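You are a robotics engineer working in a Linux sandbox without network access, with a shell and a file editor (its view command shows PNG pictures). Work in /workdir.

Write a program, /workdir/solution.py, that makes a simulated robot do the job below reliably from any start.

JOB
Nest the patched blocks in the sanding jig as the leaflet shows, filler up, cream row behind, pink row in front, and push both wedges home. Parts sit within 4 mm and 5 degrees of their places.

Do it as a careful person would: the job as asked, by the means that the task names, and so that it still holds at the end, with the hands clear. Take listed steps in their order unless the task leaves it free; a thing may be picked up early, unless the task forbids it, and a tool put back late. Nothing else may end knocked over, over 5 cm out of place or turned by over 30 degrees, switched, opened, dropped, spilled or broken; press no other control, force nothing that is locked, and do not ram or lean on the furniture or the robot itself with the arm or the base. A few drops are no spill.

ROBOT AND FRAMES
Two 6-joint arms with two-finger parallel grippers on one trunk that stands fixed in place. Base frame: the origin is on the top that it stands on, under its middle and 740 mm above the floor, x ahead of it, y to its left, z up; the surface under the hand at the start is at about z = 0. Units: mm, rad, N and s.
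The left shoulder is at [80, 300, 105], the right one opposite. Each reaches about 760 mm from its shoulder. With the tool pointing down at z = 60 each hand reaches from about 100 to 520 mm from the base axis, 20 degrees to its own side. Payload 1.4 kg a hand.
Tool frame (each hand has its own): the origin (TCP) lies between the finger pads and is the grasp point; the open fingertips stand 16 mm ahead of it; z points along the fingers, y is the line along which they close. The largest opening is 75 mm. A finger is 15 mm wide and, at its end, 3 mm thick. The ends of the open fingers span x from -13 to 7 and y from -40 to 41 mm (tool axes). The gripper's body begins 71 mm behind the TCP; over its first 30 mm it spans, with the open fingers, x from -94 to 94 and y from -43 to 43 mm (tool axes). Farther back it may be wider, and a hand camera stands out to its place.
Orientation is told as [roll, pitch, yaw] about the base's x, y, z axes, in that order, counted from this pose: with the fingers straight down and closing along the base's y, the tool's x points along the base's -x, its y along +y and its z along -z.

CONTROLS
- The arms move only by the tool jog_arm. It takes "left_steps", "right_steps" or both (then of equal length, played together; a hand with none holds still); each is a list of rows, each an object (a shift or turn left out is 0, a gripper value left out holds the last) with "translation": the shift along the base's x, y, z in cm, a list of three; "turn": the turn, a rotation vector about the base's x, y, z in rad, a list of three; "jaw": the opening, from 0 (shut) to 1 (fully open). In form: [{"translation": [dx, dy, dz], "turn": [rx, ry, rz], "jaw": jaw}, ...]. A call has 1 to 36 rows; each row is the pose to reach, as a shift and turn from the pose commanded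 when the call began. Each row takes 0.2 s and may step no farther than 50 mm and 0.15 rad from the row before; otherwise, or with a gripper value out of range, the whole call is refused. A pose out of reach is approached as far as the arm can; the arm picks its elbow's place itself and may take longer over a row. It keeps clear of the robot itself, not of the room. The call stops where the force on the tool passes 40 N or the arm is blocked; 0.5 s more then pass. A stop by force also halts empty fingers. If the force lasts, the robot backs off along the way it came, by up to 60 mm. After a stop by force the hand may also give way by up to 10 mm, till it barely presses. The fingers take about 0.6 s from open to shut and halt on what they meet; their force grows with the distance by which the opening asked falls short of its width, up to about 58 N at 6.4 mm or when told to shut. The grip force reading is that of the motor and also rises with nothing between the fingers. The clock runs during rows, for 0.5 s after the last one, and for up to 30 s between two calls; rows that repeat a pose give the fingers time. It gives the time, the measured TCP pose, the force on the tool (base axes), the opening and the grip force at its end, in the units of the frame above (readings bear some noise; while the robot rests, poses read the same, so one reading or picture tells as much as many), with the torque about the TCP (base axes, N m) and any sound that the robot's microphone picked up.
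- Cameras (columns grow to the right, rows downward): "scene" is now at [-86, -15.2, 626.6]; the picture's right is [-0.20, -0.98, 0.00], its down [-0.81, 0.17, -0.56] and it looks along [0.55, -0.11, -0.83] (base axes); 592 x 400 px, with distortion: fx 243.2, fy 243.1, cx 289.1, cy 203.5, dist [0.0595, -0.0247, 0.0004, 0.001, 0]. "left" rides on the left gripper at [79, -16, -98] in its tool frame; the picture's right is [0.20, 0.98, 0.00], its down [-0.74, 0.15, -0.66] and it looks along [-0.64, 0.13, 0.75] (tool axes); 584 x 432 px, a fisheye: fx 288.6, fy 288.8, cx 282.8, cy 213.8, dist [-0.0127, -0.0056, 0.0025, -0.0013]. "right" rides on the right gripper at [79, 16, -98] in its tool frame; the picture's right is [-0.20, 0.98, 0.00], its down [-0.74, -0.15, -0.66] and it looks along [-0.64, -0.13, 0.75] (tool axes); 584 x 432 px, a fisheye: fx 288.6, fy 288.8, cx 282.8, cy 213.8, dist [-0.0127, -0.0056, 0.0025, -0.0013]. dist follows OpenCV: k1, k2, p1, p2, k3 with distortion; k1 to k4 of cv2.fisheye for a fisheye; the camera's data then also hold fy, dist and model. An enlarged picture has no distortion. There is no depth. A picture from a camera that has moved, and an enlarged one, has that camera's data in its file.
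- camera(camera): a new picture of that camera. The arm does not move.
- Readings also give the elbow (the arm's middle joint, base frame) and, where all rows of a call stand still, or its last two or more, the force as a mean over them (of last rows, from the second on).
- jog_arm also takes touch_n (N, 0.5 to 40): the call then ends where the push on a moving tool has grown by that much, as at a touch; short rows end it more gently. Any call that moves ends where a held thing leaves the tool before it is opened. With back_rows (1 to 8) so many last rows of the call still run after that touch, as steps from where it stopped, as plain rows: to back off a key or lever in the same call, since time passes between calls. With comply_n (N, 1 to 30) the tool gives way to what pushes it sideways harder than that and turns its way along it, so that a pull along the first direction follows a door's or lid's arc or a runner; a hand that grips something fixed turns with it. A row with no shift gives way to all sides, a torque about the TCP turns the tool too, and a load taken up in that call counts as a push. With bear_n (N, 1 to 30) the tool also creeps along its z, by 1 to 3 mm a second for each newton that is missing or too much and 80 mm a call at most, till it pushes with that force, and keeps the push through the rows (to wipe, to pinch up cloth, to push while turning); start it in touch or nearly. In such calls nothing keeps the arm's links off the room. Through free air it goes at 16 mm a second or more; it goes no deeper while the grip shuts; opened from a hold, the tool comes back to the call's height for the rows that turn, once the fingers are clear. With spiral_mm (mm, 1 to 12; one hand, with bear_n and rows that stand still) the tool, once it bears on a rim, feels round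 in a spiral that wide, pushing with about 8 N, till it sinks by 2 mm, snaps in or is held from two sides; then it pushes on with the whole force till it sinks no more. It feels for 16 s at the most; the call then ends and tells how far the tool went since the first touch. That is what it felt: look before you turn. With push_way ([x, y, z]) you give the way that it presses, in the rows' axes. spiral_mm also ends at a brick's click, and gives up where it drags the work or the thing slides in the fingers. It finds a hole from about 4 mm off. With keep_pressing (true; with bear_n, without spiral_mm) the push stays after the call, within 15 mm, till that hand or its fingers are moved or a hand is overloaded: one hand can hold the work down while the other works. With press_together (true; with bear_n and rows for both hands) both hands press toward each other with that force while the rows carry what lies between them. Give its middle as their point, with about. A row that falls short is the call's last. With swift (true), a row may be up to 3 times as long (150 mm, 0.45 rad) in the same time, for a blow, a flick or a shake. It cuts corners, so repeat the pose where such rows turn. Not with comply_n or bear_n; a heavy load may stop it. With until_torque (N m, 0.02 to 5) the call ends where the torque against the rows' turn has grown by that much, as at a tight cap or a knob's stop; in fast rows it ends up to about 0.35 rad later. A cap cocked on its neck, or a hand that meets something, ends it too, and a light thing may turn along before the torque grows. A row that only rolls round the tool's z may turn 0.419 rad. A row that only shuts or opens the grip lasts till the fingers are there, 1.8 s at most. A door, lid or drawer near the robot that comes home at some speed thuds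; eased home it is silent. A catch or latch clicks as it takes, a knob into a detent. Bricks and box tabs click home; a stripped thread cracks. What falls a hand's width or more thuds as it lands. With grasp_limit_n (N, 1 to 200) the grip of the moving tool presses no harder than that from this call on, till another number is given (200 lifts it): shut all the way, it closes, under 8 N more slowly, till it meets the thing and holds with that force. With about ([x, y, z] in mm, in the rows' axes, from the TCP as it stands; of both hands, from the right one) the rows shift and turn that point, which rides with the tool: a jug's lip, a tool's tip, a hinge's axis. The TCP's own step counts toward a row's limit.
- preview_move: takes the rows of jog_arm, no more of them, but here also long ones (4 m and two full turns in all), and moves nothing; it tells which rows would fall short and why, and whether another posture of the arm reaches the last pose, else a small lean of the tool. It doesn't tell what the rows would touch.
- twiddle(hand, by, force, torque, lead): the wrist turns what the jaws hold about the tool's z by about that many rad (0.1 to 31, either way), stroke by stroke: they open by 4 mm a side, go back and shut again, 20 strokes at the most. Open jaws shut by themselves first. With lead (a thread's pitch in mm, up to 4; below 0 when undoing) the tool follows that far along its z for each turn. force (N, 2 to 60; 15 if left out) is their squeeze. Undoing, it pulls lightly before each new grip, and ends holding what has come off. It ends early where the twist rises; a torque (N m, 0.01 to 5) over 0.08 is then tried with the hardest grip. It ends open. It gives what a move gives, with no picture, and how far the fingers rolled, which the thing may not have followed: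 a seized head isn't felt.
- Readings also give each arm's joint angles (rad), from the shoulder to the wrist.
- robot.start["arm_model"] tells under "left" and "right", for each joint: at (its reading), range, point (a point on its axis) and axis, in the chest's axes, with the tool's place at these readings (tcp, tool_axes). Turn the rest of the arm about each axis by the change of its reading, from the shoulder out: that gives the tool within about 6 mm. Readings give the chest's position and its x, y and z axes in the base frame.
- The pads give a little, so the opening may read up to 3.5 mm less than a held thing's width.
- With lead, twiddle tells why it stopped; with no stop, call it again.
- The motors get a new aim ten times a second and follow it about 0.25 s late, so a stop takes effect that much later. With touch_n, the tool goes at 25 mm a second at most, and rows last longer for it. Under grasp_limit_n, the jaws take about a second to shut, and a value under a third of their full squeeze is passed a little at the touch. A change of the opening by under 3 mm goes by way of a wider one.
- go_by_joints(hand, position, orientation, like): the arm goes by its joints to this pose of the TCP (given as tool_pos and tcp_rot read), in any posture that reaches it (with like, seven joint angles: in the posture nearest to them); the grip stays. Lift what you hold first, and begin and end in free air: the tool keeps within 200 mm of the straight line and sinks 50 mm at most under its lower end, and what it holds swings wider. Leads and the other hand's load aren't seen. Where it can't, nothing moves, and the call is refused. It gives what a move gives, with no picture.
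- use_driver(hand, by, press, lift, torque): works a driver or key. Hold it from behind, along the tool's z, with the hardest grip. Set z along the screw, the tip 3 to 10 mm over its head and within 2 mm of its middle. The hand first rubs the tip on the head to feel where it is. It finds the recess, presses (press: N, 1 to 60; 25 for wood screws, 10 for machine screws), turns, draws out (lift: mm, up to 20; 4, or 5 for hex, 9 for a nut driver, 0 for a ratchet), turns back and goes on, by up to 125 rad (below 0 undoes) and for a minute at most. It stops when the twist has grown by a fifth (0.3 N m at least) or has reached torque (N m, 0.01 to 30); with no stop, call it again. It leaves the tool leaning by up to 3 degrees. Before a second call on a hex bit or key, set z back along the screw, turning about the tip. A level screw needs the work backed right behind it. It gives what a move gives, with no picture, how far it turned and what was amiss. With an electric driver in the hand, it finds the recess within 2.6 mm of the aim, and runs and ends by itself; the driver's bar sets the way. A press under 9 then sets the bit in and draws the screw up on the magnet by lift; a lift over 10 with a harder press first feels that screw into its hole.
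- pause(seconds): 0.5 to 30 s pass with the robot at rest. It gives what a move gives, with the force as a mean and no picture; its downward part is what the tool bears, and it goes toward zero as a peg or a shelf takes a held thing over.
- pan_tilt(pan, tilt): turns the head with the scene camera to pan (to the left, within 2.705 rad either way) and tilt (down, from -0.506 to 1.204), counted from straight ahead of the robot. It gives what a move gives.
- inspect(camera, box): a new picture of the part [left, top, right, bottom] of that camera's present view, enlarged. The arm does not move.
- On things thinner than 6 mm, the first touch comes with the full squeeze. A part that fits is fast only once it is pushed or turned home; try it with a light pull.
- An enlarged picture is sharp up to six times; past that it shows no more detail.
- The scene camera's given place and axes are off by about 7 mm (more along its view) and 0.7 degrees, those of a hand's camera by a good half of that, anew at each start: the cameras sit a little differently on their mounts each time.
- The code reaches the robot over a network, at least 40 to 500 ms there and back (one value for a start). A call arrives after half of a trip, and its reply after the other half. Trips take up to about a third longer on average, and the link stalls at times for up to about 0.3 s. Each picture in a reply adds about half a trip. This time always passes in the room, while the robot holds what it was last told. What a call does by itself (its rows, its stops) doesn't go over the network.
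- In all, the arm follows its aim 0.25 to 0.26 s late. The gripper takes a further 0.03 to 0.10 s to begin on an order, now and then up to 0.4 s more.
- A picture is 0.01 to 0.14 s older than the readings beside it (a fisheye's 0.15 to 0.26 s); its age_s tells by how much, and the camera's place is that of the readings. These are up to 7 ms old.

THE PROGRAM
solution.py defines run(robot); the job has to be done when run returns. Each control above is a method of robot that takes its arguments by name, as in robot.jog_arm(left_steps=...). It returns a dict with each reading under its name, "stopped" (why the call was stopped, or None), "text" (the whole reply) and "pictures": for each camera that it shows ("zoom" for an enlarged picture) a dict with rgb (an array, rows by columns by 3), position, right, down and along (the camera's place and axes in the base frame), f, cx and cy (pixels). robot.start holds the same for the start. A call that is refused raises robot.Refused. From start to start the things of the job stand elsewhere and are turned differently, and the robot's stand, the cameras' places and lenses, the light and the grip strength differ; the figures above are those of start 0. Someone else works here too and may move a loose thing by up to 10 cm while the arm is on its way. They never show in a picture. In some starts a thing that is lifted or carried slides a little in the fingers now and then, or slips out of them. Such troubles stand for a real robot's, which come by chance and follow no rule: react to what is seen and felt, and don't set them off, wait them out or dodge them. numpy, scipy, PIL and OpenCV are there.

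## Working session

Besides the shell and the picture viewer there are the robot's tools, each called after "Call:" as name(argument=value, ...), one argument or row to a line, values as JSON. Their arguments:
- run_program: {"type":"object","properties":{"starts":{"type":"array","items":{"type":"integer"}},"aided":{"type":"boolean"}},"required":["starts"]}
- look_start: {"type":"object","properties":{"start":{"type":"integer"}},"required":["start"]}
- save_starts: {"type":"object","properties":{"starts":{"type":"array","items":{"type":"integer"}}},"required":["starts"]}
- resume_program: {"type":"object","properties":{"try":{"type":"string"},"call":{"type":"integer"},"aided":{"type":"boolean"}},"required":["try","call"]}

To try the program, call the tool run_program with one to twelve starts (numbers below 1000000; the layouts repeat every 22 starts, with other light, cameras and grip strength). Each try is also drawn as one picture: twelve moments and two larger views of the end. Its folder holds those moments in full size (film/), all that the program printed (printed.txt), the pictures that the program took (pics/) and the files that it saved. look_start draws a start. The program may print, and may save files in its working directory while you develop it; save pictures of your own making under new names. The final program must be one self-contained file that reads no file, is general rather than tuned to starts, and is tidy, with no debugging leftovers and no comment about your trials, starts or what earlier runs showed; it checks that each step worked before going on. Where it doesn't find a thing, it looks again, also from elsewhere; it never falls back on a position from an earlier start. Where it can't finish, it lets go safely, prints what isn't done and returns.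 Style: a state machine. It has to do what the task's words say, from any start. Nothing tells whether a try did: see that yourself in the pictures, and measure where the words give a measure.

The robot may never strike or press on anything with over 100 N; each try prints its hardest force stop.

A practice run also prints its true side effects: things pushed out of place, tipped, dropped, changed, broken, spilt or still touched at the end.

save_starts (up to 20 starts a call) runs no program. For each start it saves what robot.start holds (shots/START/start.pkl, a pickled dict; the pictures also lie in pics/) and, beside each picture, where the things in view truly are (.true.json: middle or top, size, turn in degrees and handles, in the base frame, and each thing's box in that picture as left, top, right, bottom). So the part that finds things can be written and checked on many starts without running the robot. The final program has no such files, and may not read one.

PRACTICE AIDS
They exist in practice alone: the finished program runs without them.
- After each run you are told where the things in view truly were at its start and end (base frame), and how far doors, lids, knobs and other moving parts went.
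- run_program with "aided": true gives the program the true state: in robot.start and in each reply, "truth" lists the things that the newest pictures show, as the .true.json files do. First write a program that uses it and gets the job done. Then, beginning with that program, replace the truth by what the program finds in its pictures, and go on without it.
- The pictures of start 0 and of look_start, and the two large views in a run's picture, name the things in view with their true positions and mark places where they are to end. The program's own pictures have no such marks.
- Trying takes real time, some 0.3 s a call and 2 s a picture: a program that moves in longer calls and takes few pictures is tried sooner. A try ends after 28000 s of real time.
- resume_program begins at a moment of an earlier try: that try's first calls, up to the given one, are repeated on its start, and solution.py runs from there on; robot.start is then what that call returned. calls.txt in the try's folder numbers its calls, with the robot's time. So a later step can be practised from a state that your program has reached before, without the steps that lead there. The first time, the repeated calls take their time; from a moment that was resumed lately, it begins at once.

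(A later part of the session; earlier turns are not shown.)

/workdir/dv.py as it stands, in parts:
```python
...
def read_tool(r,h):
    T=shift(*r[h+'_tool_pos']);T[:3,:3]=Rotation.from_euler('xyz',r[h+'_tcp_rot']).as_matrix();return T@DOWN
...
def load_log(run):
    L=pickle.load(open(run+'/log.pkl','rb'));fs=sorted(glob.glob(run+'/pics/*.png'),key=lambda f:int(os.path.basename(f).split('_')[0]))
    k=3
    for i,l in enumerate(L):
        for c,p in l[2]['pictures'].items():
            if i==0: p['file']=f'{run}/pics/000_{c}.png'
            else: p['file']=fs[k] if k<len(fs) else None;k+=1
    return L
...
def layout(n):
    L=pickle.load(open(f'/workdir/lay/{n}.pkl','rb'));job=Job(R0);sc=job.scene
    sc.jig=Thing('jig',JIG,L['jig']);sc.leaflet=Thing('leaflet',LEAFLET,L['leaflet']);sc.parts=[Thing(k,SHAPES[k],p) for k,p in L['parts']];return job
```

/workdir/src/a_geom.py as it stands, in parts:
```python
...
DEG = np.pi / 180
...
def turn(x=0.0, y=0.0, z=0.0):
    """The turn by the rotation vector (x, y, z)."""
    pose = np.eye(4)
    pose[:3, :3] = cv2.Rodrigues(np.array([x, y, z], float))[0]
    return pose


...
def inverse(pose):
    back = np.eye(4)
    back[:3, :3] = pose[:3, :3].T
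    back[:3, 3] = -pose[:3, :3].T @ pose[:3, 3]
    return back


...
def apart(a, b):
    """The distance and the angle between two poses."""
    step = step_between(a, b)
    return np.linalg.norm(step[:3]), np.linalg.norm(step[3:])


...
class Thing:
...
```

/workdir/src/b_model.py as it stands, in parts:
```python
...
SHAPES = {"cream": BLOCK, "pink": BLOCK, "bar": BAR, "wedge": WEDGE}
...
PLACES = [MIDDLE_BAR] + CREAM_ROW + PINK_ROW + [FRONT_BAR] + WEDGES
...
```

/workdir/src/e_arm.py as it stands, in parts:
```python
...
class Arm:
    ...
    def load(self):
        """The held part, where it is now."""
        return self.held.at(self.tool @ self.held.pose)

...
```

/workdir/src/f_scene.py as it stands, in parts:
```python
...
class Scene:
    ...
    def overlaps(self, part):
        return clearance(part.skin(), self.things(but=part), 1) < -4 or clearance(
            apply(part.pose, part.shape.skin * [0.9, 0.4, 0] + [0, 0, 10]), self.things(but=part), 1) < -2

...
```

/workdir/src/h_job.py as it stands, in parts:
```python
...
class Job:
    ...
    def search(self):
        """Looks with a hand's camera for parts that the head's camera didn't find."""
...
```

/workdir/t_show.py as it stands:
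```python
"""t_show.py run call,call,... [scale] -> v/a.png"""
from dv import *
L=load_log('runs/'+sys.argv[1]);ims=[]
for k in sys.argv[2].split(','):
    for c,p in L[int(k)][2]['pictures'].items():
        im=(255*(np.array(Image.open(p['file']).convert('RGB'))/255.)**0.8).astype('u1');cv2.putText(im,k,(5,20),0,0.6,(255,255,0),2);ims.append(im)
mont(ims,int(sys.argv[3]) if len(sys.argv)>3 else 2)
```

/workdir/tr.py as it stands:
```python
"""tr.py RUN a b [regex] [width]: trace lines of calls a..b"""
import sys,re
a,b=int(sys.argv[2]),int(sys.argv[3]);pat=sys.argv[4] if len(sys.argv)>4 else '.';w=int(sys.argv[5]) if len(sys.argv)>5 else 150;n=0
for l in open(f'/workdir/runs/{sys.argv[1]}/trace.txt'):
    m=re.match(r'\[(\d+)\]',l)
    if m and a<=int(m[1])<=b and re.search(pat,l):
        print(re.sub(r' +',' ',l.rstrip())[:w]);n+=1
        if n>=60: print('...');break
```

```bash
cd /workdir && python3 tr.py 018_start16 0 21 'part|filler|jig|leaflet|likeliest|redness' 150; python3 - <<'E'
import pickle,numpy as np
L=pickle.load(open('/workdir/runs/018_start16/log.pkl','rb'))
d={}
for a,b in zip(L,L[1:]):
    e=d.setdefault(b[0],[0,0,0]);e[0]+=1;e[1]+=b[3]-a[3];e[2]+=b[4]-a[4]
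print(d)
print([(k,b[0],round(b[3]-a[3]),round(b[4]-a[4])) for k,(a,b) in enumerate(zip(L,L[1:])) if b[3]-a[3]>60][:30])
E
python3 t_show.py 018_start16 14,15,16,17,18,19 2
```

```text
[12] jig [526.58 54.96 -45.4 ] 0.89 [-1.75 4.04 6.21 -0.24 0.13 -0.11]
[12] leaflet [155.8 169.32 1.14] [np.float64(0.4), np.float64(0.5), np.float64(0.78), np.float64(0.77), np.float64(0.78)]
[20] part bar [-280.94 5.66 88.7 ] 0.00 1.00 778.10
[20] part wedge [ 80.37 -252.76 -92.31] 0.00 0.99 464.43
[20] part wedge [-352.64 -282. 36.44] 0.00 0.98 476.37
[20] filler 0.72
[20] part pink [-234.02 -319.44 -86.14] 0.00 0.99 324.47
[20] filler 0.77
[20] part pink [ -26.93 440.21 -169.65] 0.00 0.98 229.61
[20] filler 0.73
[20] part pink [ -97.31 -385.08 -23.57] 0.00 0.99 199.84
[20] filler 0.70
[20] part pink [ 5.47 -270.05 97.98] 0.00 0.81 331.05
[20] filler 0.49
[20] part cream [-387.68 244.07 -119.1 ] 0.00 0.97 160.77
[20] filler 0.68
[20] part pink [-316.05 278.32 60.91] 0.00 0.98 120.63
[20] filler 0.71
[20] part pink [-418.71 348.89 59.97] 0.00 0.97 122.23
[20] part bar [-48.11 -0.85 90.08] 18.00 0.96 742.36
[20] filler 0.53
[20] part cream [-17.96 -76. 89.96] 18.00 0.90 389.47
[20] likeliest 5 [ 338.86 -138.72 52.55] 0.88 157.48 36.84
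[20] likeliest 5 [ 338.37 -140.03 -173.16] 0.65 142.38 -0.03
[20] likeliest 5 [368.61 -52.28 125.55] 0.60 134.72 -6.11
[20] likeliest 3 [368.69 -50.48 -36.66] 0.62 237.34 -7.98
[20] likeliest 0 [ 424.38 -19.62 -135.44] 0.97 413.53 131.97
[20] likeliest 5 [ 424.82 -19.83 -135.48] 0.95 323.35 97.43
[20] likeliest 5 [ 424.81 -19.83 -135.49] 0.95 323.35 97.43
[20] likeliest 2 [ 400.41 -20.84 -177.2 ] 0.82 115.20 19.52
[20] likeliest 5 [ 338.85 -138.71 52.65] 0.90 133.83 33.53
[20] likeliest 2 [ 346. -110.1 -101.42] 0.60 60.57 -3.00
[20] likeliest 2 [ 303.73 -152.32 -39.26] 0.58 145.16 -10.31
[20] likeliest 0 [ 300.86 -141.89 101.94] 0.59 216.38 -12.95
{'jog_arm': [412, 5390.80423116684, 1615.0442651820001], 'camera': [199, 397.32318902015686, 4.150999668000068], 'inspect': [115, 157.8899347782135, 6.600891950999987]}
[(20, 'jog_arm', 100, 77), (76, 'jog_arm', 79, 50), (120, 'jog_arm', 81, 50), (164, 'jog_arm', 80, 49), (185, 'jog_arm', 69, 30), (317, 'jog_arm', 62, 26), (361, 'jog_arm', 65, 27), (449, 'jog_arm', 61, 26), (474, 'jog_arm', 68, 30), (518, 'jog_arm', 69, 30), (562, 'jog_arm', 64, 29)]
```

View /workdir/v/a.png

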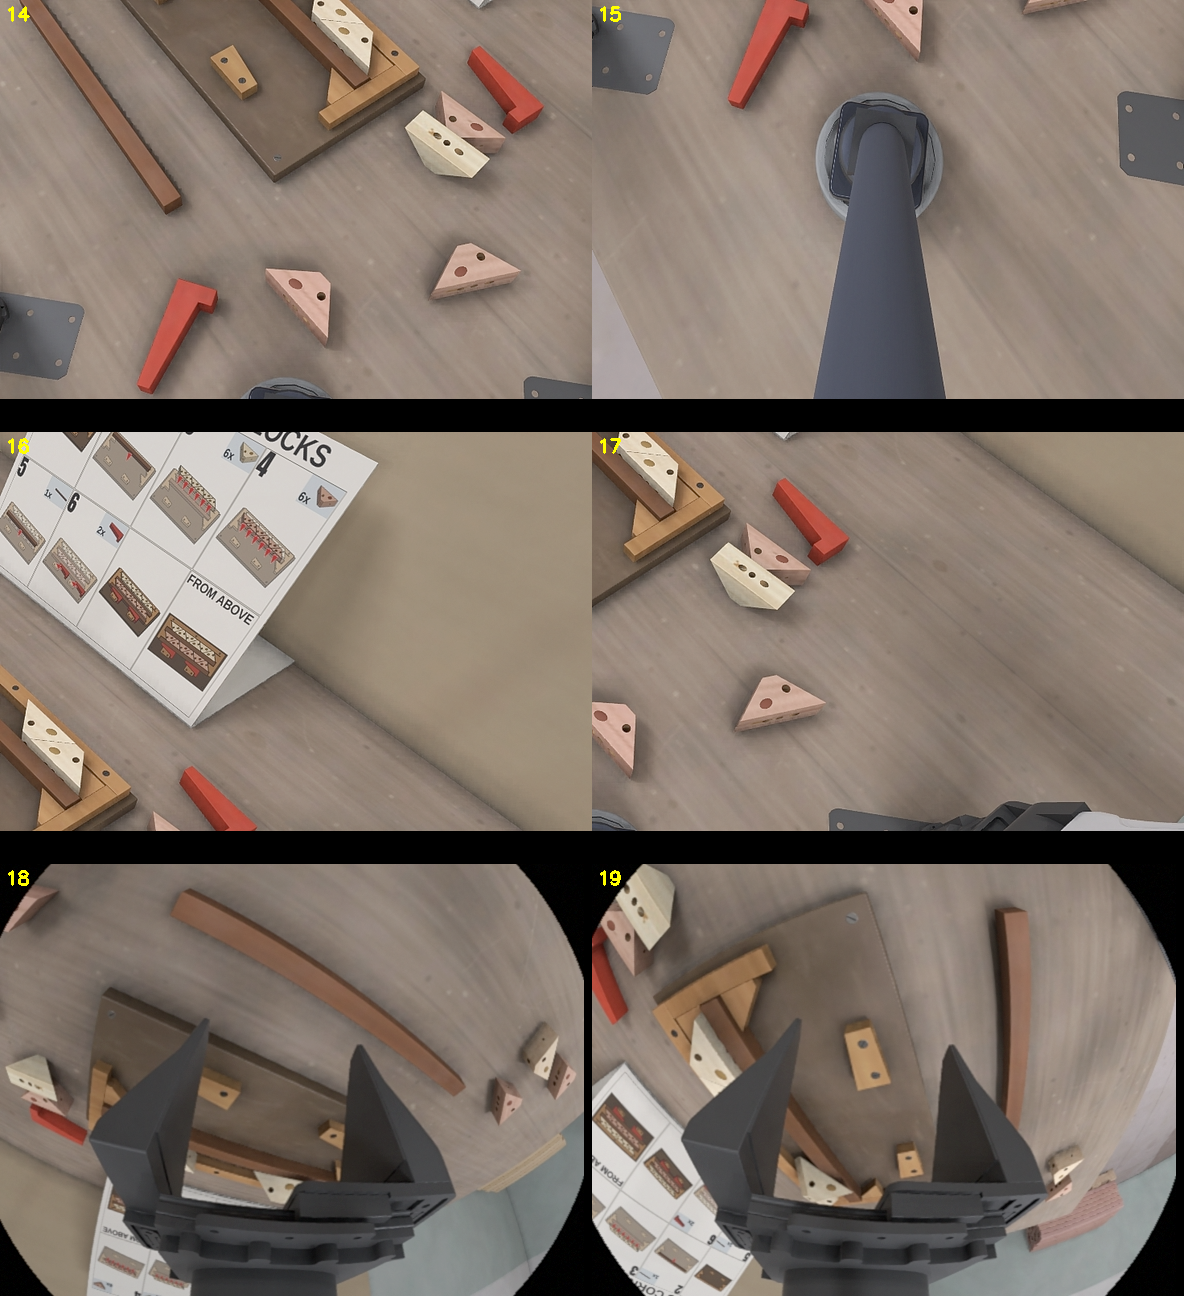

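```bash
cd /workdir && python3 tr.py 018_start16 0 730 'PLAN|TROUBLE|TIP' 165; python3 - <<'E'
from dv import *
job=layout(0);sc=job.scene;sc.parts=[Thing(p.kind,SHAPES[p.kind],sc.jig.pose@p.pose) for p in PLACES]
print([int(sc.overlaps(p)) for p in sc.parts])
E
```

```text
[60] PLAN None slide left pink [ -26.93 440.21 -169.65] [ 0.11 754.19 31.17 2.01 -1.22 0. ] [ 0.1 649.47 31.17 2.02 -1.22 -0. ] [ -83.79 357.94 -169.65]
[104] PLAN None slide left pink [ -28.36 439.76 -170.5 ] [ 0.11 752.99 31.17 2.01 -1.22 -0. ] [ 0.1 648.15 31.17 2.02 -1.22 0. ] [ -86.43 358.35 -170.5 ]
[148] PLAN None slide left pink [ -30.09 438.48 -172.55] [ 0.11 751. 31.17 2.01 -1.22 0. ] [ 0.11 646.01 31.17 2.01 -1.22 -0. ] [ -91.04 359.2 -172.55]
[192] PLAN None slide left pink [ -31.5 437.15 -171.66] [ 0.11 749.05 31.17 2.01 -1.22 -0. ] [ 0.1 644.1 31.17 2.01 -1.22 -0. ] [ -91.21 356.93 -171.66]
[236] PLAN None slide left pink [ -35.24 432.72 -173.81] [ 0.12 758.2 29.91 -2.01 1.31 -0. ] [ 0.12 653.22 29.91 -2.02 1.31 -0. ] [ -97.91 354.79 -173.81]
[280] PLAN None slide left pink [ -37.12 430. -174.86] [ 0.11 739.97 32.36 2.01 -1.13 -0. ] [ 0.07 638.33 32.36 2.05 -1.13 -0. ] [ -79.17 339.27 -174.86]
[324] PLAN None slide left pink [ -37.15 429.85 -174.8 ] [ 0.11 739.83 32.36 2.01 -1.13 -0. ] [ 0.07 638.23 32.36 2.05 -1.13 0. ] [ -79.1 339.07 -174.8 ]
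[368] PLAN None slide left pink [ -37.2 429.57 -174.8 ] [ 0.11 739.58 32.36 2.01 -1.13 0. ] [ 0.07 637.98 32.36 2.05 -1.13 -0. ] [ -79.15 338.8 -174.8 ]
[412] PLAN None slide left pink [ -37.36 429.3 -175.03] [ 0.11 739.28 32.36 2.01 -1.13 0. ] [ 0.07 637.57 32.36 2.05 -1.13 0. ] [ -79.68 338.7 -175.03]
[456] PLAN None slide left pink [ -44.04 419.59 -175.04] [ 0.11 727.31 33.49 -1.57 1.05 0. ] [ 0.07 625.57 33.49 -1.53 1.05 0. ] [ -86.35 328.99 -175.04]
[500] PLAN None slide left pink [ -44.31 419.17 -175.22] [ 0.11 726.81 33.49 -1.57 1.05 -0. ] [ 0.07 624.98 33.49 -1.53 1.05 -0. ] [ -86.93 328.7 -175.22]
[544] PLAN None slide left pink [ -43.94 419.62 -175.47] [ 0.11 727.4 33.49 -1.57 1.05 0. ] [ 0.07 625.46 33.49 -1.53 1.05 0. ] [ -86.94 329.33 -175.47]
[588] PLAN None slide left pink [ -84.34 336.77 -179.8 ] [ 0.1 673.96 32.34 1.55 -0.79 0. ] [ 0.07 570.49 32.34 1.58 -0.79 0. ] [-134.04 250. -179.8 ]
[632] PLAN None approach left cream [-387.71 244.08 -119.07] [-420. 175. 0.] 51.80 [ 0.5 417.6 31.45 -0.23 -0. -0.09] [ 0.53 345.65 31.45 1.82 0. -0.09]
[646] PLAN cream block 1 from the left approach left cream [-420.41 174.07 -0.74] [-18. 124.65 90. ] 51.80 [ 0.55 342.81 38.5 1.78 -0. 0.61] [ -0.27 558.8 56.5 -2.09
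[669] TROUBLE the cream block has slid too far in the fingers
[669] PLAN None carry left cream [-420.19 174.56 -0.6 ] [-350. 35. 90.] 51.80 [ 0.55 343.32 38.5 1.78 -0. 0.61] [ 0.1 242.96 38.5 -2.47 0. 0.61]
[676] PLAN None approach left cream [-352.49 39.13 90.98] [-385. 140. 0.] 51.80 [ 0.13 247.98 31. 0.66 0. 0. ] [ 0.41 321.62 31. -1.2 -0. -0. ]
[690] PLAN cream block 1 from the left approach left cream [-386.44 140.93 0.72] [-18. 124.65 90. ] 51.80 [ 0.43 320.46 38.5 1.93 -0. 0.61] [ -0.27 558.8 56.5 -2.09 
[706] TROUBLE the left arm is held back
[706] PLAN None carry left cream [-386.7 141.15 0.55] [-350. 35. 90.] 51.80 [ 0.43 320.59 38.5 1.93 -0. 0.61] [ 0.1 242.96 38.5 -2.47 0. 0.61]
[707] TROUBLE the left arm is held back
[707] PLAN None carry left cream [-386.7 141.15 0.55] [-420. 105. 120.] 51.80 [ 0.43 320.59 38.5 1.93 -0. 0.61] [ 0.46 273.73 38.5 -2.3 0. 0.61]
[708] TROUBLE the left arm is held back
[708] PLAN None carry left cream [-386.7 141.15 0.55] [-350. 0. 90.] 51.80 [ 0.43 320.59 38.5 1.93 -0. 0.61] [ 0. 216.78 38.5 -2.36 0. 0.61]
[709] TROUBLE the left arm is held back
[709] PLAN None carry left cream [-386.7 141.15 0.55] [-420. 70. 120.] 51.80 [ 0.43 320.59 38.5 1.93 -0. 0.61] [ 0.42 240.71 38.5 -2.26 0. 0.61]
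[710] TROUBLE the left arm is held back
[710] PLAN None carry left cream [-386.7 141.15 0.55] [-350. -35. 90.] 51.80 [ 0.43 320.59 38.5 1.93 -0. 0.61] [ -0.13 193.4 38.5 -2.24 0. 0.61]
[711] TROUBLE the left arm is held back
[711] PLAN None carry left cream [-386.7 141.15 0.55] [-420. 35. 120.] 51.80 [ 0.43 320.59 38.5 1.93 -0. 0.61] [ 0.36 208.32 38.5 -2.2 0. 0.61]
[712] TROUBLE the left arm is held back
[712] PLAN None carry left cream [-386.7 141.15 0.55] [-350. -70. 90.] 51.80 [ 0.43 320.59 38.5 1.93 -0. 0.61] [ -0.29 173.97 38.5 -2.08 0. 0.61]
[713] TROUBLE the left arm is held back
[713] PLAN None carry left cream [-386.7 141.15 0.55] [-420. 0. 120.] 51.80 [ 0.43 320.59 38.5 1.93 -0. 0.61] [ 0.28 176.94 38.5 -2.12 0. 0.61]
[714] TROUBLE the left arm is held back
[714] PLAN None carry left cream [-386.7 141.15 0.55] [-385. -105. 120.] 51.80 [ 0.43 320.59 38.5 1.93 -0. 0.61] [ -0.4 130.01 38.5 -1.44 0. 0.61]
[715] TROUBLE the left arm doesn't reach
[715] PLAN None carry left cream [-386.7 141.15 0.55] [-420. 35. 150.] 51.80 [ 0.43 320.59 38.5 1.93 -0. 0.61] [ 0.35 211.06 38.5 -1.67 -0. 0.61]
[0, 1, 1, 1, 1, 1, 1, 1, 1, 1, 1, 1, 1, 0, 0, 0]
```

```bash
cd /workdir && python3 tr.py 018_start16 60 70 'send|locate|track' 185; echo; python3 tr.py 018_start16 500 508 'send|locate|track' 185; echo;  python3 tr.py 018_start16 544 552 'send|locate|track' 185; echo; python3 tr.py 018_start16 588 596 'send|locate|track' 185; echo;  python3 tr.py 018_start16 700 716 'send|locate|SEAT|STATE' 185
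```

```text
[60] locate left 0.88 667.18 [ 0.11 -0.32 -0.21 0.05 0.09 -0.01] exp [1.37 1.23 1.06] left [1.05 0.55 0.72 0.07 0.11 0.11]
[61] send left 36 0 {} None [-0.27 -1.47 1.23 -0.34 0.27 0.03] [2.9, 0.8, 0.8] 0.30
[62] send left 11 0 {} None [-1.68 -0.01 -0.02 -0.39 0.32 -0.08] [-3.2, 0.0, 1.2] 0.30
[63] locate left 0.00 0.00 [ 0. 0. -0. 0. 0. -0.] exp [1.86 1.52 2.34] left [2.57 2.11 3.07 0.33 0.6 0.33]
[63] track pink [ -25.45 440.16 -170.4 ] [ 1.01 -1.09 -0.75] 0.90 144.70
[64] send left 10 None {'touch_n': 12.0} None [ 1.91 0.23 6.68 0.05 -0.81 0.3 ] [-1.3, -1.0, 1.9] 0.30
[65] send left 16 None {'touch_n': 12.0} None [ 0.47 -0.47 -4.9 -0.11 0.58 -0.02] [3.9, -0.2, -1.3] 0.30
[66] send left 7 None {} None [ 1.41 0.46 -3.05 -0. 0. -0. ] [0.2, -0.8, -1.8] 0.30
[67] send left 34 0.30 {} None [ 1.21 0.4 -0.81 -0.08 -0.49 0.14] [-2.3, 2.4, 1.2] 0.30

[500] locate left 0.87 664.33 [-0.2 0.12 -0.14 0.08 0.11 0.07] exp [0.94 0.93 0.63] left [0.91 0.5 0.61 0.06 0.11 0.1 ]
[501] send left 21 0 {} None [-2.49 2.05 0.19 -0.23 0.19 0.34] [-2.9, -1.1, -0.1] 0.00
[502] locate left 1.00 1.20 [-0. -0.02 0.05 -0.01 0.01 -0. ] exp [1.76 0.97 1.65] left [2.41 1.46 1.74 0.27 0.51 0.29]
[502] track pink [ -45.33 420.37 -175.47] [ 0.14 1.57 -0.25] 0.98 120.26
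[503] send left 10 None {'touch_n': 12.0} None [ 1.44 0.93 6.29 -0.05 -0.92 0.58] [-1.9, 0.3, 2.4] 0.00
[504] send left 16 None {'touch_n': 12.0} None [-0.68 0.02 -3.66 0.07 0.44 -0.23] [2.8, 0.0, -0.7] 0.00
[505] send left 7 None {} None [-0.41 -0.07 -2.92 0.08 -0.22 -0.12] [0.4, -0.6, -1.7] 0.00
[506] send left 36 0.00 {} None [-2.96 -0.95 -0.15 -0.43 0.18 -0.17] [-2.7, 3.1, 0.9] 0.00
[507] send left 3 0.00 {} None [-0.75 -0.98 -0.88 -0.43 -0.01 -0.39] [-1.7, 1.7, 1.6] 0.00

[544] locate left 0.87 678.30 [ 0.25 -0.25 -0.08 0.09 0.03 0.05] exp [0.94 0.93 0.62] left [0.84 0.48 0.59 0.06 0.11 0.09]
[545] send left 21 0 {} None [-1.54 1.27 1.75 -0.12 0.19 0.34] [-0.2, -0.3, 0.5] 0.00
[546] locate left 1.00 1.20 [-0. -0.02 0.04 -0.01 0.01 -0. ] exp [1.75 0.96 1.64] left [2.39 1.45 1.75 0.27 0.51 0.29]
[546] track pink [ -44.26 420.47 -175.68] [ 0.38 0.82 -0.21] 1.00 120.36
[547] send left 10 None {'touch_n': 12.0} None [ 1.76 0.49 6.65 0.04 -1.28 0.37] [-0.2, 0.0, 2.4] 0.00
[548] send left 16 None {'touch_n': 12.0} None [ 4.74 1.13 6.89 0.52 -2.06 -0.29] [4.6, -0.4, 0.1] 0.00
[549] send left 10 None {} None [-1.1 0.53 -2.72 0.01 -0.11 0.11] [-1.2, 0.4, -0.6] 0.00
[550] send left 36 0.00 {} None [-0.84 -0.06 -0.99 -0.31 -0.05 -0.11] [-2.9, 3.1, 1.1] 0.00
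[551] send left 1 0.00 {} None [-0.84 -0.16 -0.99 -0.31 -0.05 -0.11] [-2.4, 1.2, 1.0] 0.00

[588] locate left 0.87 672.64 [ 0.13 -0.05 -0.05 0.08 0.01 -0. ] exp [0.94 0.93 0.62] left [0.88 0.5 0.59 0.06 0.11 0.1 ]
[589] send left 36 0 {} None [-0.5 0.16 3.48 0.23 -0.46 -0.15] [-1.2, 0.0, 1.2] 0.10
[590] send left 6 0 {} None [-1.53 -1.08 1.3 0.07 0.12 -0.15] [-0.8, 0.4, 1.0] 0.10
[591] locate left 0.94 10.30 [ 0.01 -0.02 -0.01 -0. -0.01 0. ] exp [1.59 0.95 1.17] left [2.11 1.32 1.37 0.28 0.42 0.27]
[591] track pink [-83.37 336.39 179.92] [ 0.4 -0.96 -0.27] 0.91 144.05
[592] send left 10 None {'touch_n': 12.0} None [-0.73 -0.23 -0.29 0.08 0.13 -0.05] [-3.9, -1.0, 0.1] 0.10
[593] send left 16 None {'touch_n': 12.0} None [ 0.36 0.11 -0.65 0.03 -0.29 -0.4 ] [2.9, 0.3, 0.7] 0.10
[594] send left 9 None {} None [ 0.16 0.1 -1.52 -0.18 0.16 0.06] [0.3, 0.0, -0.5] 0.10
[595] send left 32 0.10 {} None [ 0.97 1.75 -2.69 -0.37 -0.37 -0.02] [-1.1, 1.2, 0.2] 0.10

[700] send left 36 None {} None [-1.91 1.65 -3.78 0.65 0.09 0.56] [-0.4, 1.0, 0.9] 35.20
[701] send left 9 None {} None [-0.37 3.18 -2.24 0.71 -0.76 0.85] [-3.6, 1.6, -0.3] 35.20
[701] STATE seat
[702] locate left 0.90 458.05 [-0.36 0.08 0.14 0.15 -0.04 -0.06] exp [0.93 0.93 0.63] left [0.39 0.38 0.27 0.1 0.09 0.06]
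[703] send left 2 None {} None [-0.7 1.99 -2.61 0.33 -0.48 0.49] [1.0, 1.3, 0.6] 35.20
[704] send left 11 None {'touch_n': 12.0} stopped in row 8 (left hand): the force on the tool changed [ 1.04 5.01 30.1 3.72 -5.41 0.83] [-2.7, 1.4, 0.8] 35.30
[704] STATE adjust
[705] locate left 0.94 390.97 [-0.48 -1.09 0.21 0.18 -0.15 -0.19] exp [0.93 0.93 0.63] left [0.51 0.37 0.26 0.11 0.12 0.07]
[705] SEAT 1 0 [-0.35 5.81 31.8 1.7 -1.28 0.5 ]
[706] send left 7 None {} None [-2.54 3.57 14.8 2.88 -4.1 0.6 ] [-2.0, 2.9, -0.4] 35.30
[706] STATE recover
[706] STATE carry
[707] send left 24 None {} None [-1.43 4.87 19.54 3.31 -4.88 0.86] [-0.3, 0.2, 0.5] 35.30
[707] STATE recover
[707] STATE carry
[708] send left 12 None {} None [-2.05 4.17 20.11 4.91 -2.35 0.47] [0.0, 0.9, 0.8] 35.30
[708] STATE recover
[708] STATE carry
[709] send left 12 None {} None [-2.04 5.79 18.95 3.14 -4.71 0.63] [-0.3, -0.3, 1.6] 35.30
[709] STATE recover
[709] STATE carry
[710] send left 12 None {} None [-2.58 4.48 21.01 5.1 -2.53 0.28] [-0.7, 0.0, 0.4] 35.30
[710] STATE recover
[710] STATE carry
[711] send left 12 None {} None [-2.33 4.1 18.58 3.12 -4.73 0.51] [1.0, -1.0, 2.0] 35.30
[711] STATE recover
[711] STATE carry
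[712] send left 12 None {} None [-1.62 4.73 19.78 5.04 -2.76 0.67] [-0.4, 0.0, 1.0] 35.30
[712] STATE recover
[712] STATE carry
[713] send left 12 None {} None [-1.46 3.3 19.16 3.05 -4.59 0.57] [-0.3, 0.2, 0.5] 35.30
[713] STATE recover
[713] STATE carry
[714] send left 12 None {} None [-2.61 4.13 18.47 5.09 -2.63 0.67] [0.4, 0.1, 1.0] 35.30
[714] STATE recover
[714] STATE carry
[715] send left 10 None {} None [24.4 24.5 32.8 5.71 -3.21 0.44] [-1.0, -0.3, 0.2] 35.30
[715] STATE recover
[715] STATE carry
[716] send left 16 None {} None [0.51 1.14 0.99 0.29 0.02 0.34] [0.0, 0.3, -0.1] 35.30
[716] STATE set_down
```

```bash
cd /workdir && python3 - <<'E'
import pickle
L=pickle.load(open('/workdir/runs/018_start16/log.pkl','rb'))
print(L[704][2]['stopped']);print(L[704][2]['text'][:700])
import glob,re,collections
C=collections.Counter()
for f in glob.glob('/workdir/runs/01[5-8]*/log.pkl'):
    for l in pickle.load(open(f,'rb')):
        s=l[2].get('stopped')
        if s: C[re.sub(r'-?[\d.]+|left|right','#',s)]+=1
for k,v in C.items(): print(v,k)
E
cat t_strk.py
```

```text
stopped in row 8 (left hand): the force on the tool changed by as much as was asked; the commanded pose now lies on the row's line, as far along as the tool got
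t: 4629.6
left_tool_pos: [601.8, 161.5, 77.4]
left_tcp_rot: [-0.035, 0.719, -2.367]
left_wrist_force: [-2.7, 1.4, 0.8]
left_torque: [0.06, -0.03, 0.0]
left_opening: 35.3
left_grasp_force: 37.8
left_joint angles: [0.499, 0.972, 0.0, 0.869, 1.091, 2.265, -1.93]
left_elbow: [269.4, 186.7, 254.4]
right_tool_pos: [-176.9, -522.9, 127.0]
right_tcp_rot: [-0.031, -0.127, -2.374]
right_wrist_force: [0.1, -0.3, 0.1]
right_torque: [0.02, 0.01, 0.0]
right_opening: 49.6
right_grasp_force: 0.0
right_joint angles: [-2.37, 0.253, 0.0, 1.517, 1.244, 1.602, 0.002]
right_elbow: [-1.9, -362.1, 361.8]
left joints allow a turn about the tool's z of: [0.0, -0.524]
chest position: [-0.1, 0.1, 104.9]
chest axes: [[1
95 stopped in row # (# hand): the force on the tool changed by as much as was asked; the commanded pose now lies on the row's line, as far along as the tool got
13 stopped in row # (# hand): the held thing # the tool; the commanded pose is now the measured one
from dv import *
import re
rows=[]
for run in sorted(glob.glob('runs/01[567]_*')):
    lines=open(run+'/trace.txt').read().split('\n')
    for i,l in enumerate(lines):
        if 'PLAN None slide' not in l: continue
        n=int(l[1:l.index(']')]);w=l.split();arm,kind=w[4],w[5]
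        V=[np.array(x.split(),float) for x in re.findall(r'\[([^\]]*)\]',l)[1:]]
        nxt=None;tr=None
        for m in lines[i+1:]:
            if 'PLAN' in m: break
            if f'track {kind}' in m and tr is None and int(m[1:m.index(']')])<n+6: tr=np.array(re.findall(r'\[([^\]]*)\]',m)[1].split(),float)
            if f'part {kind}' in m:
                p=np.array(re.findall(r'\[([^\]]*)\]',m)[1].split(),float)
                if np.linalg.norm(p[:2]-V[0][:2])<130: nxt=p;break
        if nxt is None or len(V)<4: print(run,n,'no result');continue
        side=SIDES[arm];a,b=from_polar(side,V[1]),from_polar(side,V[2])
        jig=[x for x in lines if '] jig' in x][-1];J=np.array(re.findall(r'\[([^\]]*)\]',jig)[1].split(),float);J=planar(J[0],J[1],J[2]*DEG)
        P=J@planar(V[0][0],V[0][1],V[0][2]*DEG);sh=SHAPES[kind]
        rows.append((run,n,kind,inverse(P)@a,inverse(P)@b,inverse(P)@J@planar(nxt[0],nxt[1],nxt[2]*DEG),inverse(P)@J@planar(V[3][0],V[3][1],V[3][2]*DEG)))
        r=rows[-1];tip=apply(r[3],[0,0,16]);way=(r[4]-r[3])[:3,3];L=np.linalg.norm(way);way/=L
        print(run[5:],n,kind[0],'R%d lean%d'%(V[1][1],np.hypot(*V[1][4:])/DEG),'tip',tip.round(),'way%4d L%d'%(np.arctan2(way[1],way[0])/DEG,L),'arm%4d'%np.cross(tip-sh.inside.mean(0),way)[2],'pred',xyw(r[6]).round(),'got',xyw(r[5]).round())
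pickle.dump(rows,open('st/strokes.pkl','wb'))
```

```bash
cd /workdir && sed -i "s/01\[567\]_/01[5-9]_/" t_strk.py && python3 t_strk.py | cut -c1-150 | awk 'NR<=75'; python3 - <<'E'
from dv import *
L=load_log('runs/018_start16')
k=L[704][1];print([ (np.round(s['translation'],2).tolist(),np.round(s['turn'],3).tolist()) for s in k['left_steps']])
for n in (703,704,706): print(L[n][2]['left_tool_pos'],L[n][2]['left_tcp_rot'],L[n][2]['text'].split('\n')[-3:])
E
```

```text
015_start0 307 w R570 lean20 tip [-8. 35.  9.] way-111 L35 arm  25 pred [ -0. -23.  26.] got [  2. -24.  21.]
015_start10 229 p R126 lean0 tip [ -5. -39.  15.] way  59 L95 arm  13 pred [ 54.  67. -40.] got [45. 75. -4.]
015_start10 257 p R129 lean0 tip [-9. 38. 15.] way -90 L105 arm   8 pred [  -3. -100.   -9.] got [ -1. -91.   1.]
015_start10 401 w R496 lean9 tip [11. 30.  8.] way -89 L104 arm  -2 pred [   4. -101.   10.] got [   4. -100.    4.]
015_start15 30 p R601 lean29 tip [ -7. -40.  16.] way  88 L106 arm  -6 pred [ -4. 100.  13.] got [ -2. 100.   1.]
015_start15 49 p R609 lean29 tip [  3. -44.  16.] way 118 L105 arm -16 pred [-60.  67.  65.] got [-51.  89.   2.]
015_start15 64 c R623 lean40 tip [ -3. -45.  17.] way  89 L105 arm  -2 pred [ -4. 100.  13.] got [ -1. 101.   1.]
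015_start15 93 c R701 lean55 tip [-36.  15.  28.] way -17 L95 arm  -8 pred [ 85. -13.  23.] got [ 84. -19.   2.]
015_start15 136 p R729 lean69 tip [-0. 27. 33.] way -90 L106 arm   0 pred [  -3. -100.   -9.] got [  4. -56.   9.]
015_start15 165 p R710 lean60 tip [-27.  23.  29.] way -42 L105 arm  -3 pred [ 57. -76. -54.] got [ 69. -66.  -1.]
015_start15 183 p R625 lean40 tip [-30.  30.  17.] way -45 L104 arm  -3 pred [ 57. -76. -54.] got [ 68. -65.  -1.]
015_start19 85 p R649 lean40 tip [-50.  16.  17.] way -16 L73 arm  -5 pred [ 62. -11.  12.] got [ 62. -16.  -1.]
015_start19 102 p R607 lean29 tip [ -8. -34.  16.] way  89 L103 arm  -6 pred [ -4. 100.  13.] got [-24.  86.  41.]
015_start19 119 w R695 lean49 tip [ 4. 37. 19.] way-104 L55 arm  11 pred [ -3. -47.  29.] got [-14. -48.   1.]
015_start19 135 w R645 lean40 tip [-0. 35. 17.] way -76 L92 arm   1 pred [ 38. -77.  54.] got [ 28. -85.  17.]
015_start19 166 w R600 lean29 tip [20. 35.  9.] way-104 L100 arm  -3 pred [-27. -90.  -7.] got [ 14. -76.  47.]
015_start19 197 c R722 lean69 tip [-1. 29. 33.] way-103 L71 arm   8 pred [ -4. -58.  44.] got [-17. -61.   1.]
015_start19 227 c R693 lean49 tip [34. 21. 24.] way-152 L105 arm   6 pred [-76. -59.  47.] got [-87. -48.   0.]
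015_start19 384 c R597 lean29 tip [29. 23. 16.] way-149 L104 arm   8 pred [-76. -59.  47.] got [-85. -51.   2.]
015_start19 521 p R195 lean9 tip [18. -6. 27.] way-150 L79 arm  -9 pred [-65. -38.   0.] got [-53. -25.   1.]
015_start7 332 w R587 lean29 tip [ 7. 39.  9.] way -74 L105 arm  -7 pred [ 35. -95.  27.] got [ 29. -96.  12.]
016_start1 183 c R136 lean0 tip [-30.  26.  15.] way -44 L105 arm  -1 pred [ 57. -76. -54.] got [ 70. -69.  -5.]
016_start15 74 p R604 lean29 tip [ -1. -39.  16.] way 105 L104 arm  -9 pred [-38.  85.  54.] got [-0.  0.  0.]
016_start15 87 p R609 lean29 tip [  7. -40.  15.] way 103 L106 arm   0 pred [-38.  85.  54.] got [ 0. -0.  0.]
016_start15 101 p R604 lean45 tip [  6. -38.  24.] way 105 L104 arm  -2 pred [-38.  85.  54.] got [ 0. -0.  0.]
016_start15 114 p R606 lean45 tip [  7. -40.  22.] way 103 L106 arm   0 pred [-38.  85.  54.] got [-24.  95.  -3.]
016_start15 131 p R609 lean29 tip [  3. -44.  16.] way 118 L105 arm -16 pred [-60.  67.  65.] got [-48.  86.   1.]
016_start15 149 c R619 lean29 tip [ -7. -40.  16.] way  89 L105 arm  -6 pred [ -4. 100.  13.] got [  1. 104.   1.]
016_start15 180 c R711 lean55 tip [-45.  17.  24.] way -13 L95 arm -10 pred [ 85. -13.  23.] got [ 0.  0. -0.]
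016_start15 194 c R700 lean55 tip [-33.  22.  26.] way -14 L45 arm -17 pred [ 33. -18. -31.] got [-0. -0.  0.]
016_start15 209 c R673 lean45 tip [-14. -25.  17.] way  59 L82 arm  -1 pred [ 48.  61. -31.] got [ 7. 63. 18.]
016_start15 239 c R706 lean55 tip [-24.  23.  28.] way -42 L104 arm  -4 pred [ 57. -76. -54.] got [-0.  0.  0.]
016_start16 46 p R647 lean40 tip [  7. -46.  17.] way 118 L105 arm -13 pred [-60.  67.  65.] got [-51.  87.   1.]
016_start16 75 c R657 lean40 tip [ -1. -44.  17.] way 107 L64 arm -12 pred [ -6.  55. -33.] got [-17.  59.   1.]
016_start16 90 c R593 lean29 tip [ -5. -39.  16.] way  90 L59 arm  -5 pred [-1. 55.  4.] got [ 0. 56.  1.]
016_start16 105 w R656 lean40 tip [ 20. -11.  21.] way   0 L104 arm  18 pred [ 98. -19.  31.] got [49. -6. 27.]
016_start16 121 w R683 lean45 tip [63. -0. 21.] way 165 L102 arm   7 pred [-94.   9.  20.] got [-96.  23.   3.]
016_start16 154 w R677 lean45 tip [-9. 31. 21.] way -75 L64 arm  11 pred [ 26. -47.  44.] got [ 23. -51.  30.]
016_start16 169 w R662 lean45 tip [64.  7. 21.] way 134 L39 arm  39 pred [-13.   2.  23.] got [-8.  2. 12.]
016_start16 185 w R614 lean29 tip [-11.  32.  16.] way-108 L9 arm  26 pred [ 0. -4.  5.] got [ 1. -5.  5.]
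016_start16 200 w R625 lean40 tip [22.  4. 22.] way 134 L89 arm   7 pred [-60.  60.  -0.] got [-49.  52.   3.]
016_start16 215 w R643 lean40 tip [68. -1. 17.] way 164 L105 arm   7 pred [-94.   9.  20.] got [-99.  28.   1.]
016_start16 272 c R725 lean60 tip [-26.  29.  29.] way -36 L46 arm -11 pred [ 27. -25. -30.] got [ 36. -17.  -0.]
016_start16 288 c R685 lean49 tip [-27.  19.  28.] way -28 L94 arm  -7 pred [ 68. -54. -45.] got [ 79. -45.   1.]
016_start16 479 c R230 lean0 tip [19. -4. 27.] way -29 L74 arm -10 pred [ 61. -35.  -0.] got [ 53. -36.  -0.]
016_start5 328 c R123 lean0 tip [21. 15. 26.] way-151 L104 arm   7 pred [-76. -59.  47.] got [-86. -54.  11.]
016_start8 250 b R215 lean0 tip [182.  -3.  11.] way 179 L105 arm  -2 pred [-100.    1.   -0.] got [-98.   1.  -0.]
017_start14 351 w R583 lean29 tip [12. 38.  9.] way -90 L105 arm  -3 pred [   4. -101.   10.] got [   3. -100.    1.]
017_start15 30 p R601 lean29 tip [ -7. -40.  16.] way  88 L106 arm  -6 pred [ -4. 100.  13.] got [ -2. 101.   0.]
017_start15 49 p R609 lean29 tip [  3. -44.  16.] way 118 L105 arm -16 pred [-60.  67.  65.] got [-51.  88.   2.]
017_start15 64 c R623 lean40 tip [ -3. -45.  17.] way  89 L105 arm  -2 pred [ -4. 100.  13.] got [ -1. 101.   2.]
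017_start15 93 c R702 lean55 tip [-38.   8.  28.] way -12 L94 arm  -4 pred [ 85. -13.  23.] got [ 88. -20.   1.]
017_start15 122 w R673 lean45 tip [59. -7. 21.] way-148 L42 arm -37 pred [-22.   5. -32.] got [-26.   2. -17.]
017_start15 137 w R669 lean45 tip [62. -1. 17.] way-149 L46 arm -33 pred [-22.   5. -32.] got [-27.   6. -16.]
017_start15 167 p R720 lean60 tip [17. 31. 25.] way-105 L39 arm  -7 pred [-13. -26. -29.] got [-10. -30.  -1.]
017_start15 182 p R706 lean55 tip [18. 30. 24.] way-104 L38 arm  -9 pred [-13. -26. -29.] got [-10. -31.  -2.]
017_start15 211 p R716 lean60 tip [-8. 33. 29.] way -89 L104 arm   7 pred [  -3. -100.   -9.] got [  0. -97.   1.]
017_start15 255 p R686 lean49 tip [-30.  27.  24.] way -29 L95 arm -12 pred [ 68. -54. -45.] got [ 79. -43.   1.]
017_start15 270 w R680 lean49 tip [56.  0. 17.] way-136 L20 arm -37 pred [-11.  -0. -17.] got [-13.   1.  -6.]
017_start15 285 w R683 lean49 tip [58. -3. 17.] way-134 L20 arm -42 pred [ -7.   0. -13.] got [-10.   1.  -6.]
017_start16 46 p R647 lean40 tip [  7. -46.  17.] way 118 L105 arm -13 pred [-60.  67.  65.] got [-51.  86.   2.]
017_start16 75 c R657 lean40 tip [ -1. -44.  17.] way 107 L64 arm -12 pred [ -6.  55. -33.] got [-17.  59.   0.]
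017_start16 90 c R593 lean29 tip [ -5. -39.  16.] way  93 L62 arm  -6 pred [-1. 60.  4.] got [-0. 59.  1.]
017_start16 105 w R656 lean40 tip [ 20. -11.  21.] way   0 L104 arm  18 pred [ 98. -19.  30.] got [45. -4. 24.]
017_start16 121 w R684 lean49 tip [61.  4. 21.] way 133 L37 arm  35 pred [-21.   6.  22.] got [-12.   3.   6.]
017_start16 138 w R686 lean45 tip [61.  1. 21.] way 165 L103 arm   7 pred [-94.   9.  20.] got [-94.  27.   2.]
017_start16 169 w R678 lean45 tip [-12.  32.  21.] way -74 L70 arm  13 pred [ 28. -50.  49.] got [ 23. -54.  33.]
017_start16 185 w R659 lean40 tip [ 68. -12.  17.] way 149 L105 arm  13 pred [-86.  27.  26.] got [-84.  50.   1.]
017_start16 260 c R728 lean60 tip [-31.  22.  29.] way -31 L85 arm  -7 pred [ 62. -48. -35.] got [ 71. -36.   0.]
017_start16 290 p R738 lean75 tip [16. 16. 29.] way 171 L22 arm  22 pred [-11.  -3.  17.] got [0. 0. 0.]
017_start16 306 p R738 lean75 tip [16. 16. 29.] way 171 L22 arm  22 pred [-11.  -3.  17.] got [-1. -0.  0.]
017_start16 322 p R740 lean75 tip [16. 15. 29.] way 171 L22 arm  21 pred [-11.  -3.  17.] got [-1. -0.  0.]
017_start16 338 p R740 lean75 tip [16. 15. 29.] way 171 L22 arm  21 pred [-11.  -3.  17.] got [-2. -0.  1.]
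017_start16 376 p R757 lean75 tip [13. -7. 30.] way -29 L103 arm  -4 pred [ 87. -50.   0.] got [ 0. -1. -1.]
017_start19 71 p R649 lean40 tip [-50.  16.  17.] way -16 L73 arm  -5 pred [ 62. -11.  12.] got [ 64. -19.   0.]
[([-0.0, -0.0, -0.37], [0.0, -0.0, 0.0]), ([-0.01, -0.0, -1.11], [0.0, -0.0, 0.0]), ([-0.01, -0.01, -1.74], [0.0, -0.0, 0.0]), ([-0.01, -0.01, -2.0], [0.0, -0.0, 0.0]), ([-0.41, -0.03, -2.0], [0.0, 0.0, 0.0]), ([-0.69, -0.05, -2.0], [0.0, 0.0, 0.0]), ([-0.55, -0.04, -2.6], [0.0, 0.0, 0.0]), ([0.09, 0.07, -2.6], [-0.0, -0.0, -0.0]), ([0.09, 0.07, -3.12], [-0.0, -0.0, -0.0]), ([0.09, 0.07, -3.48], [-0.0, -0.0, -0.0]), ([0.09, 0.07, -3.48], [-0.0, -0.0, -0.0])]
[599.2, 157.8, 79.5] [-0.056, 0.616, -2.386] ['chest position: [-0.1, 0.1, 104.9]', 'chest axes: [[1.0, 0.0, 0.0], [0.0, 1.0, 0.0], [0.0, 0.0, 1.0]]', 'head pan, tilt: [0.154, 1.021]']
[601.8, 161.5, 77.4] [-0.035, 0.719, -2.367] ['chest axes: [[1.0, 0.0, 0.0], [0.0, 1.0, 0.0], [0.0, 0.0, 1.0]]', 'head pan, tilt: [0.154, 1.021]', "stopped in row 8 (left hand): the force on the tool changed by as much as was asked; the commanded pose now lies on the row's line, as far along as the tool got"]
[599.3, 165.1, 99.4] [-0.014, 0.805, -2.342] ['chest position: [-0.1, 0.1, 104.9]', 'chest axes: [[1.0, 0.0, 0.0], [0.0, 1.0, 0.0], [0.0, 0.0, 1.0]]', 'head pan, tilt: [0.154, 1.021]']
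```

```bash
cd /workdir && cat > t_x.py <<'E'
from dv import *
import re
for f in sorted(glob.glob('runs/01[5-8]*/log.pkl')):
    L=pickle.load(open(f,'rb'))
    for n,l in enumerate(L):
        s=l[2].get('stopped')
        if not s or "row's line" not in s: continue
        h='left' if 'left_steps' in l[1] else 'right';k=int(re.search(r'row (\d+)',s)[1]);S=[np.zeros(3)]+[10*np.array(r['translation']) for r in l[1][h+'_steps']]
        p0=np.array(L[n-1][2].get(h+'_tool_pos',[np.nan]*3));r=np.array(l[2][h+'_tool_pos'])-p0
        def on(a,b): w=b-a;return b+w*((r-b)@w)/(w@w) if w@w>1e-4 else r
        A,B=on(S[k-1],S[k]),on(S[0],S[k])
        tot=np.zeros(3);rot=np.eye(4);ok=False
        for m in L[n+1:n+8]:
            if m[0]!='jog_arm' or h+'_steps' not in m[1]: continue
            if m[2].get('stopped'): break
            tot+=10*np.array(m[1][h+'_steps'][-1]['translation']);rot=turn(*m[1][h+'_steps'][-1]['turn'])@rot
            if tot[2]>20: ok=True;true=np.array(m[2][h+'_tool_pos'])-tot-p0;R=inverse(rot)@read_tool(m[2],h);break
        if ok and np.linalg.norm(A-B)>3.5:
            R0_=read_tool(L[n-1][2],h);R1=read_tool(l[2],h)
            print(f[5:-8],n,'true',true.round(),'seg',A.round(),'fromstart',B.round(),'meas',r.round(),'rot vs before %.1f vs meas %.1f'%(apart(R,R0_)[1]/DEG,apart(R,R1)[1]/DEG))
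E
python3 t_x.py
```

```text
016_start11 419 true [  0.   2. -27.] seg [ -0.   8. -28.] fromstart [ -0.   3. -25.] meas [ -1.   3. -25.] rot vs before 0.7 vs meas 0.4
016_start11 432 true [ -2.   7. -29.] seg [ -1.   8. -26.] fromstart [ -0.   3. -27.] meas [ -1.   8. -26.] rot vs before 1.8 vs meas 0.9
017_start12 46 true [ -1.  -3. -22.] seg [  0. -10. -25.] fromstart [  0.  -2. -20.] meas [ -0.  -2. -20.] rot vs before 0.4 vs meas 0.5
017_start12 120 true [ -2.  -2. -25.] seg [ -2.  -2. -22.] fromstart [  0.   1. -22.] meas [ -2.  -2. -22.] rot vs before 1.5 vs meas 0.3
017_start8 264 true [ -1.  -7. -30.] seg [ -1.  -7. -28.] fromstart [ -0.  -3. -28.] meas [ -1.  -7. -28.] rot vs before 2.0 vs meas 0.2
018_start16 704 true [ 1.  3. -9.] seg [  3.   1. -26.] fromstart [ 0.  0. -2.] meas [ 3.  4. -2.] rot vs before 4.4 vs meas 1.6
```

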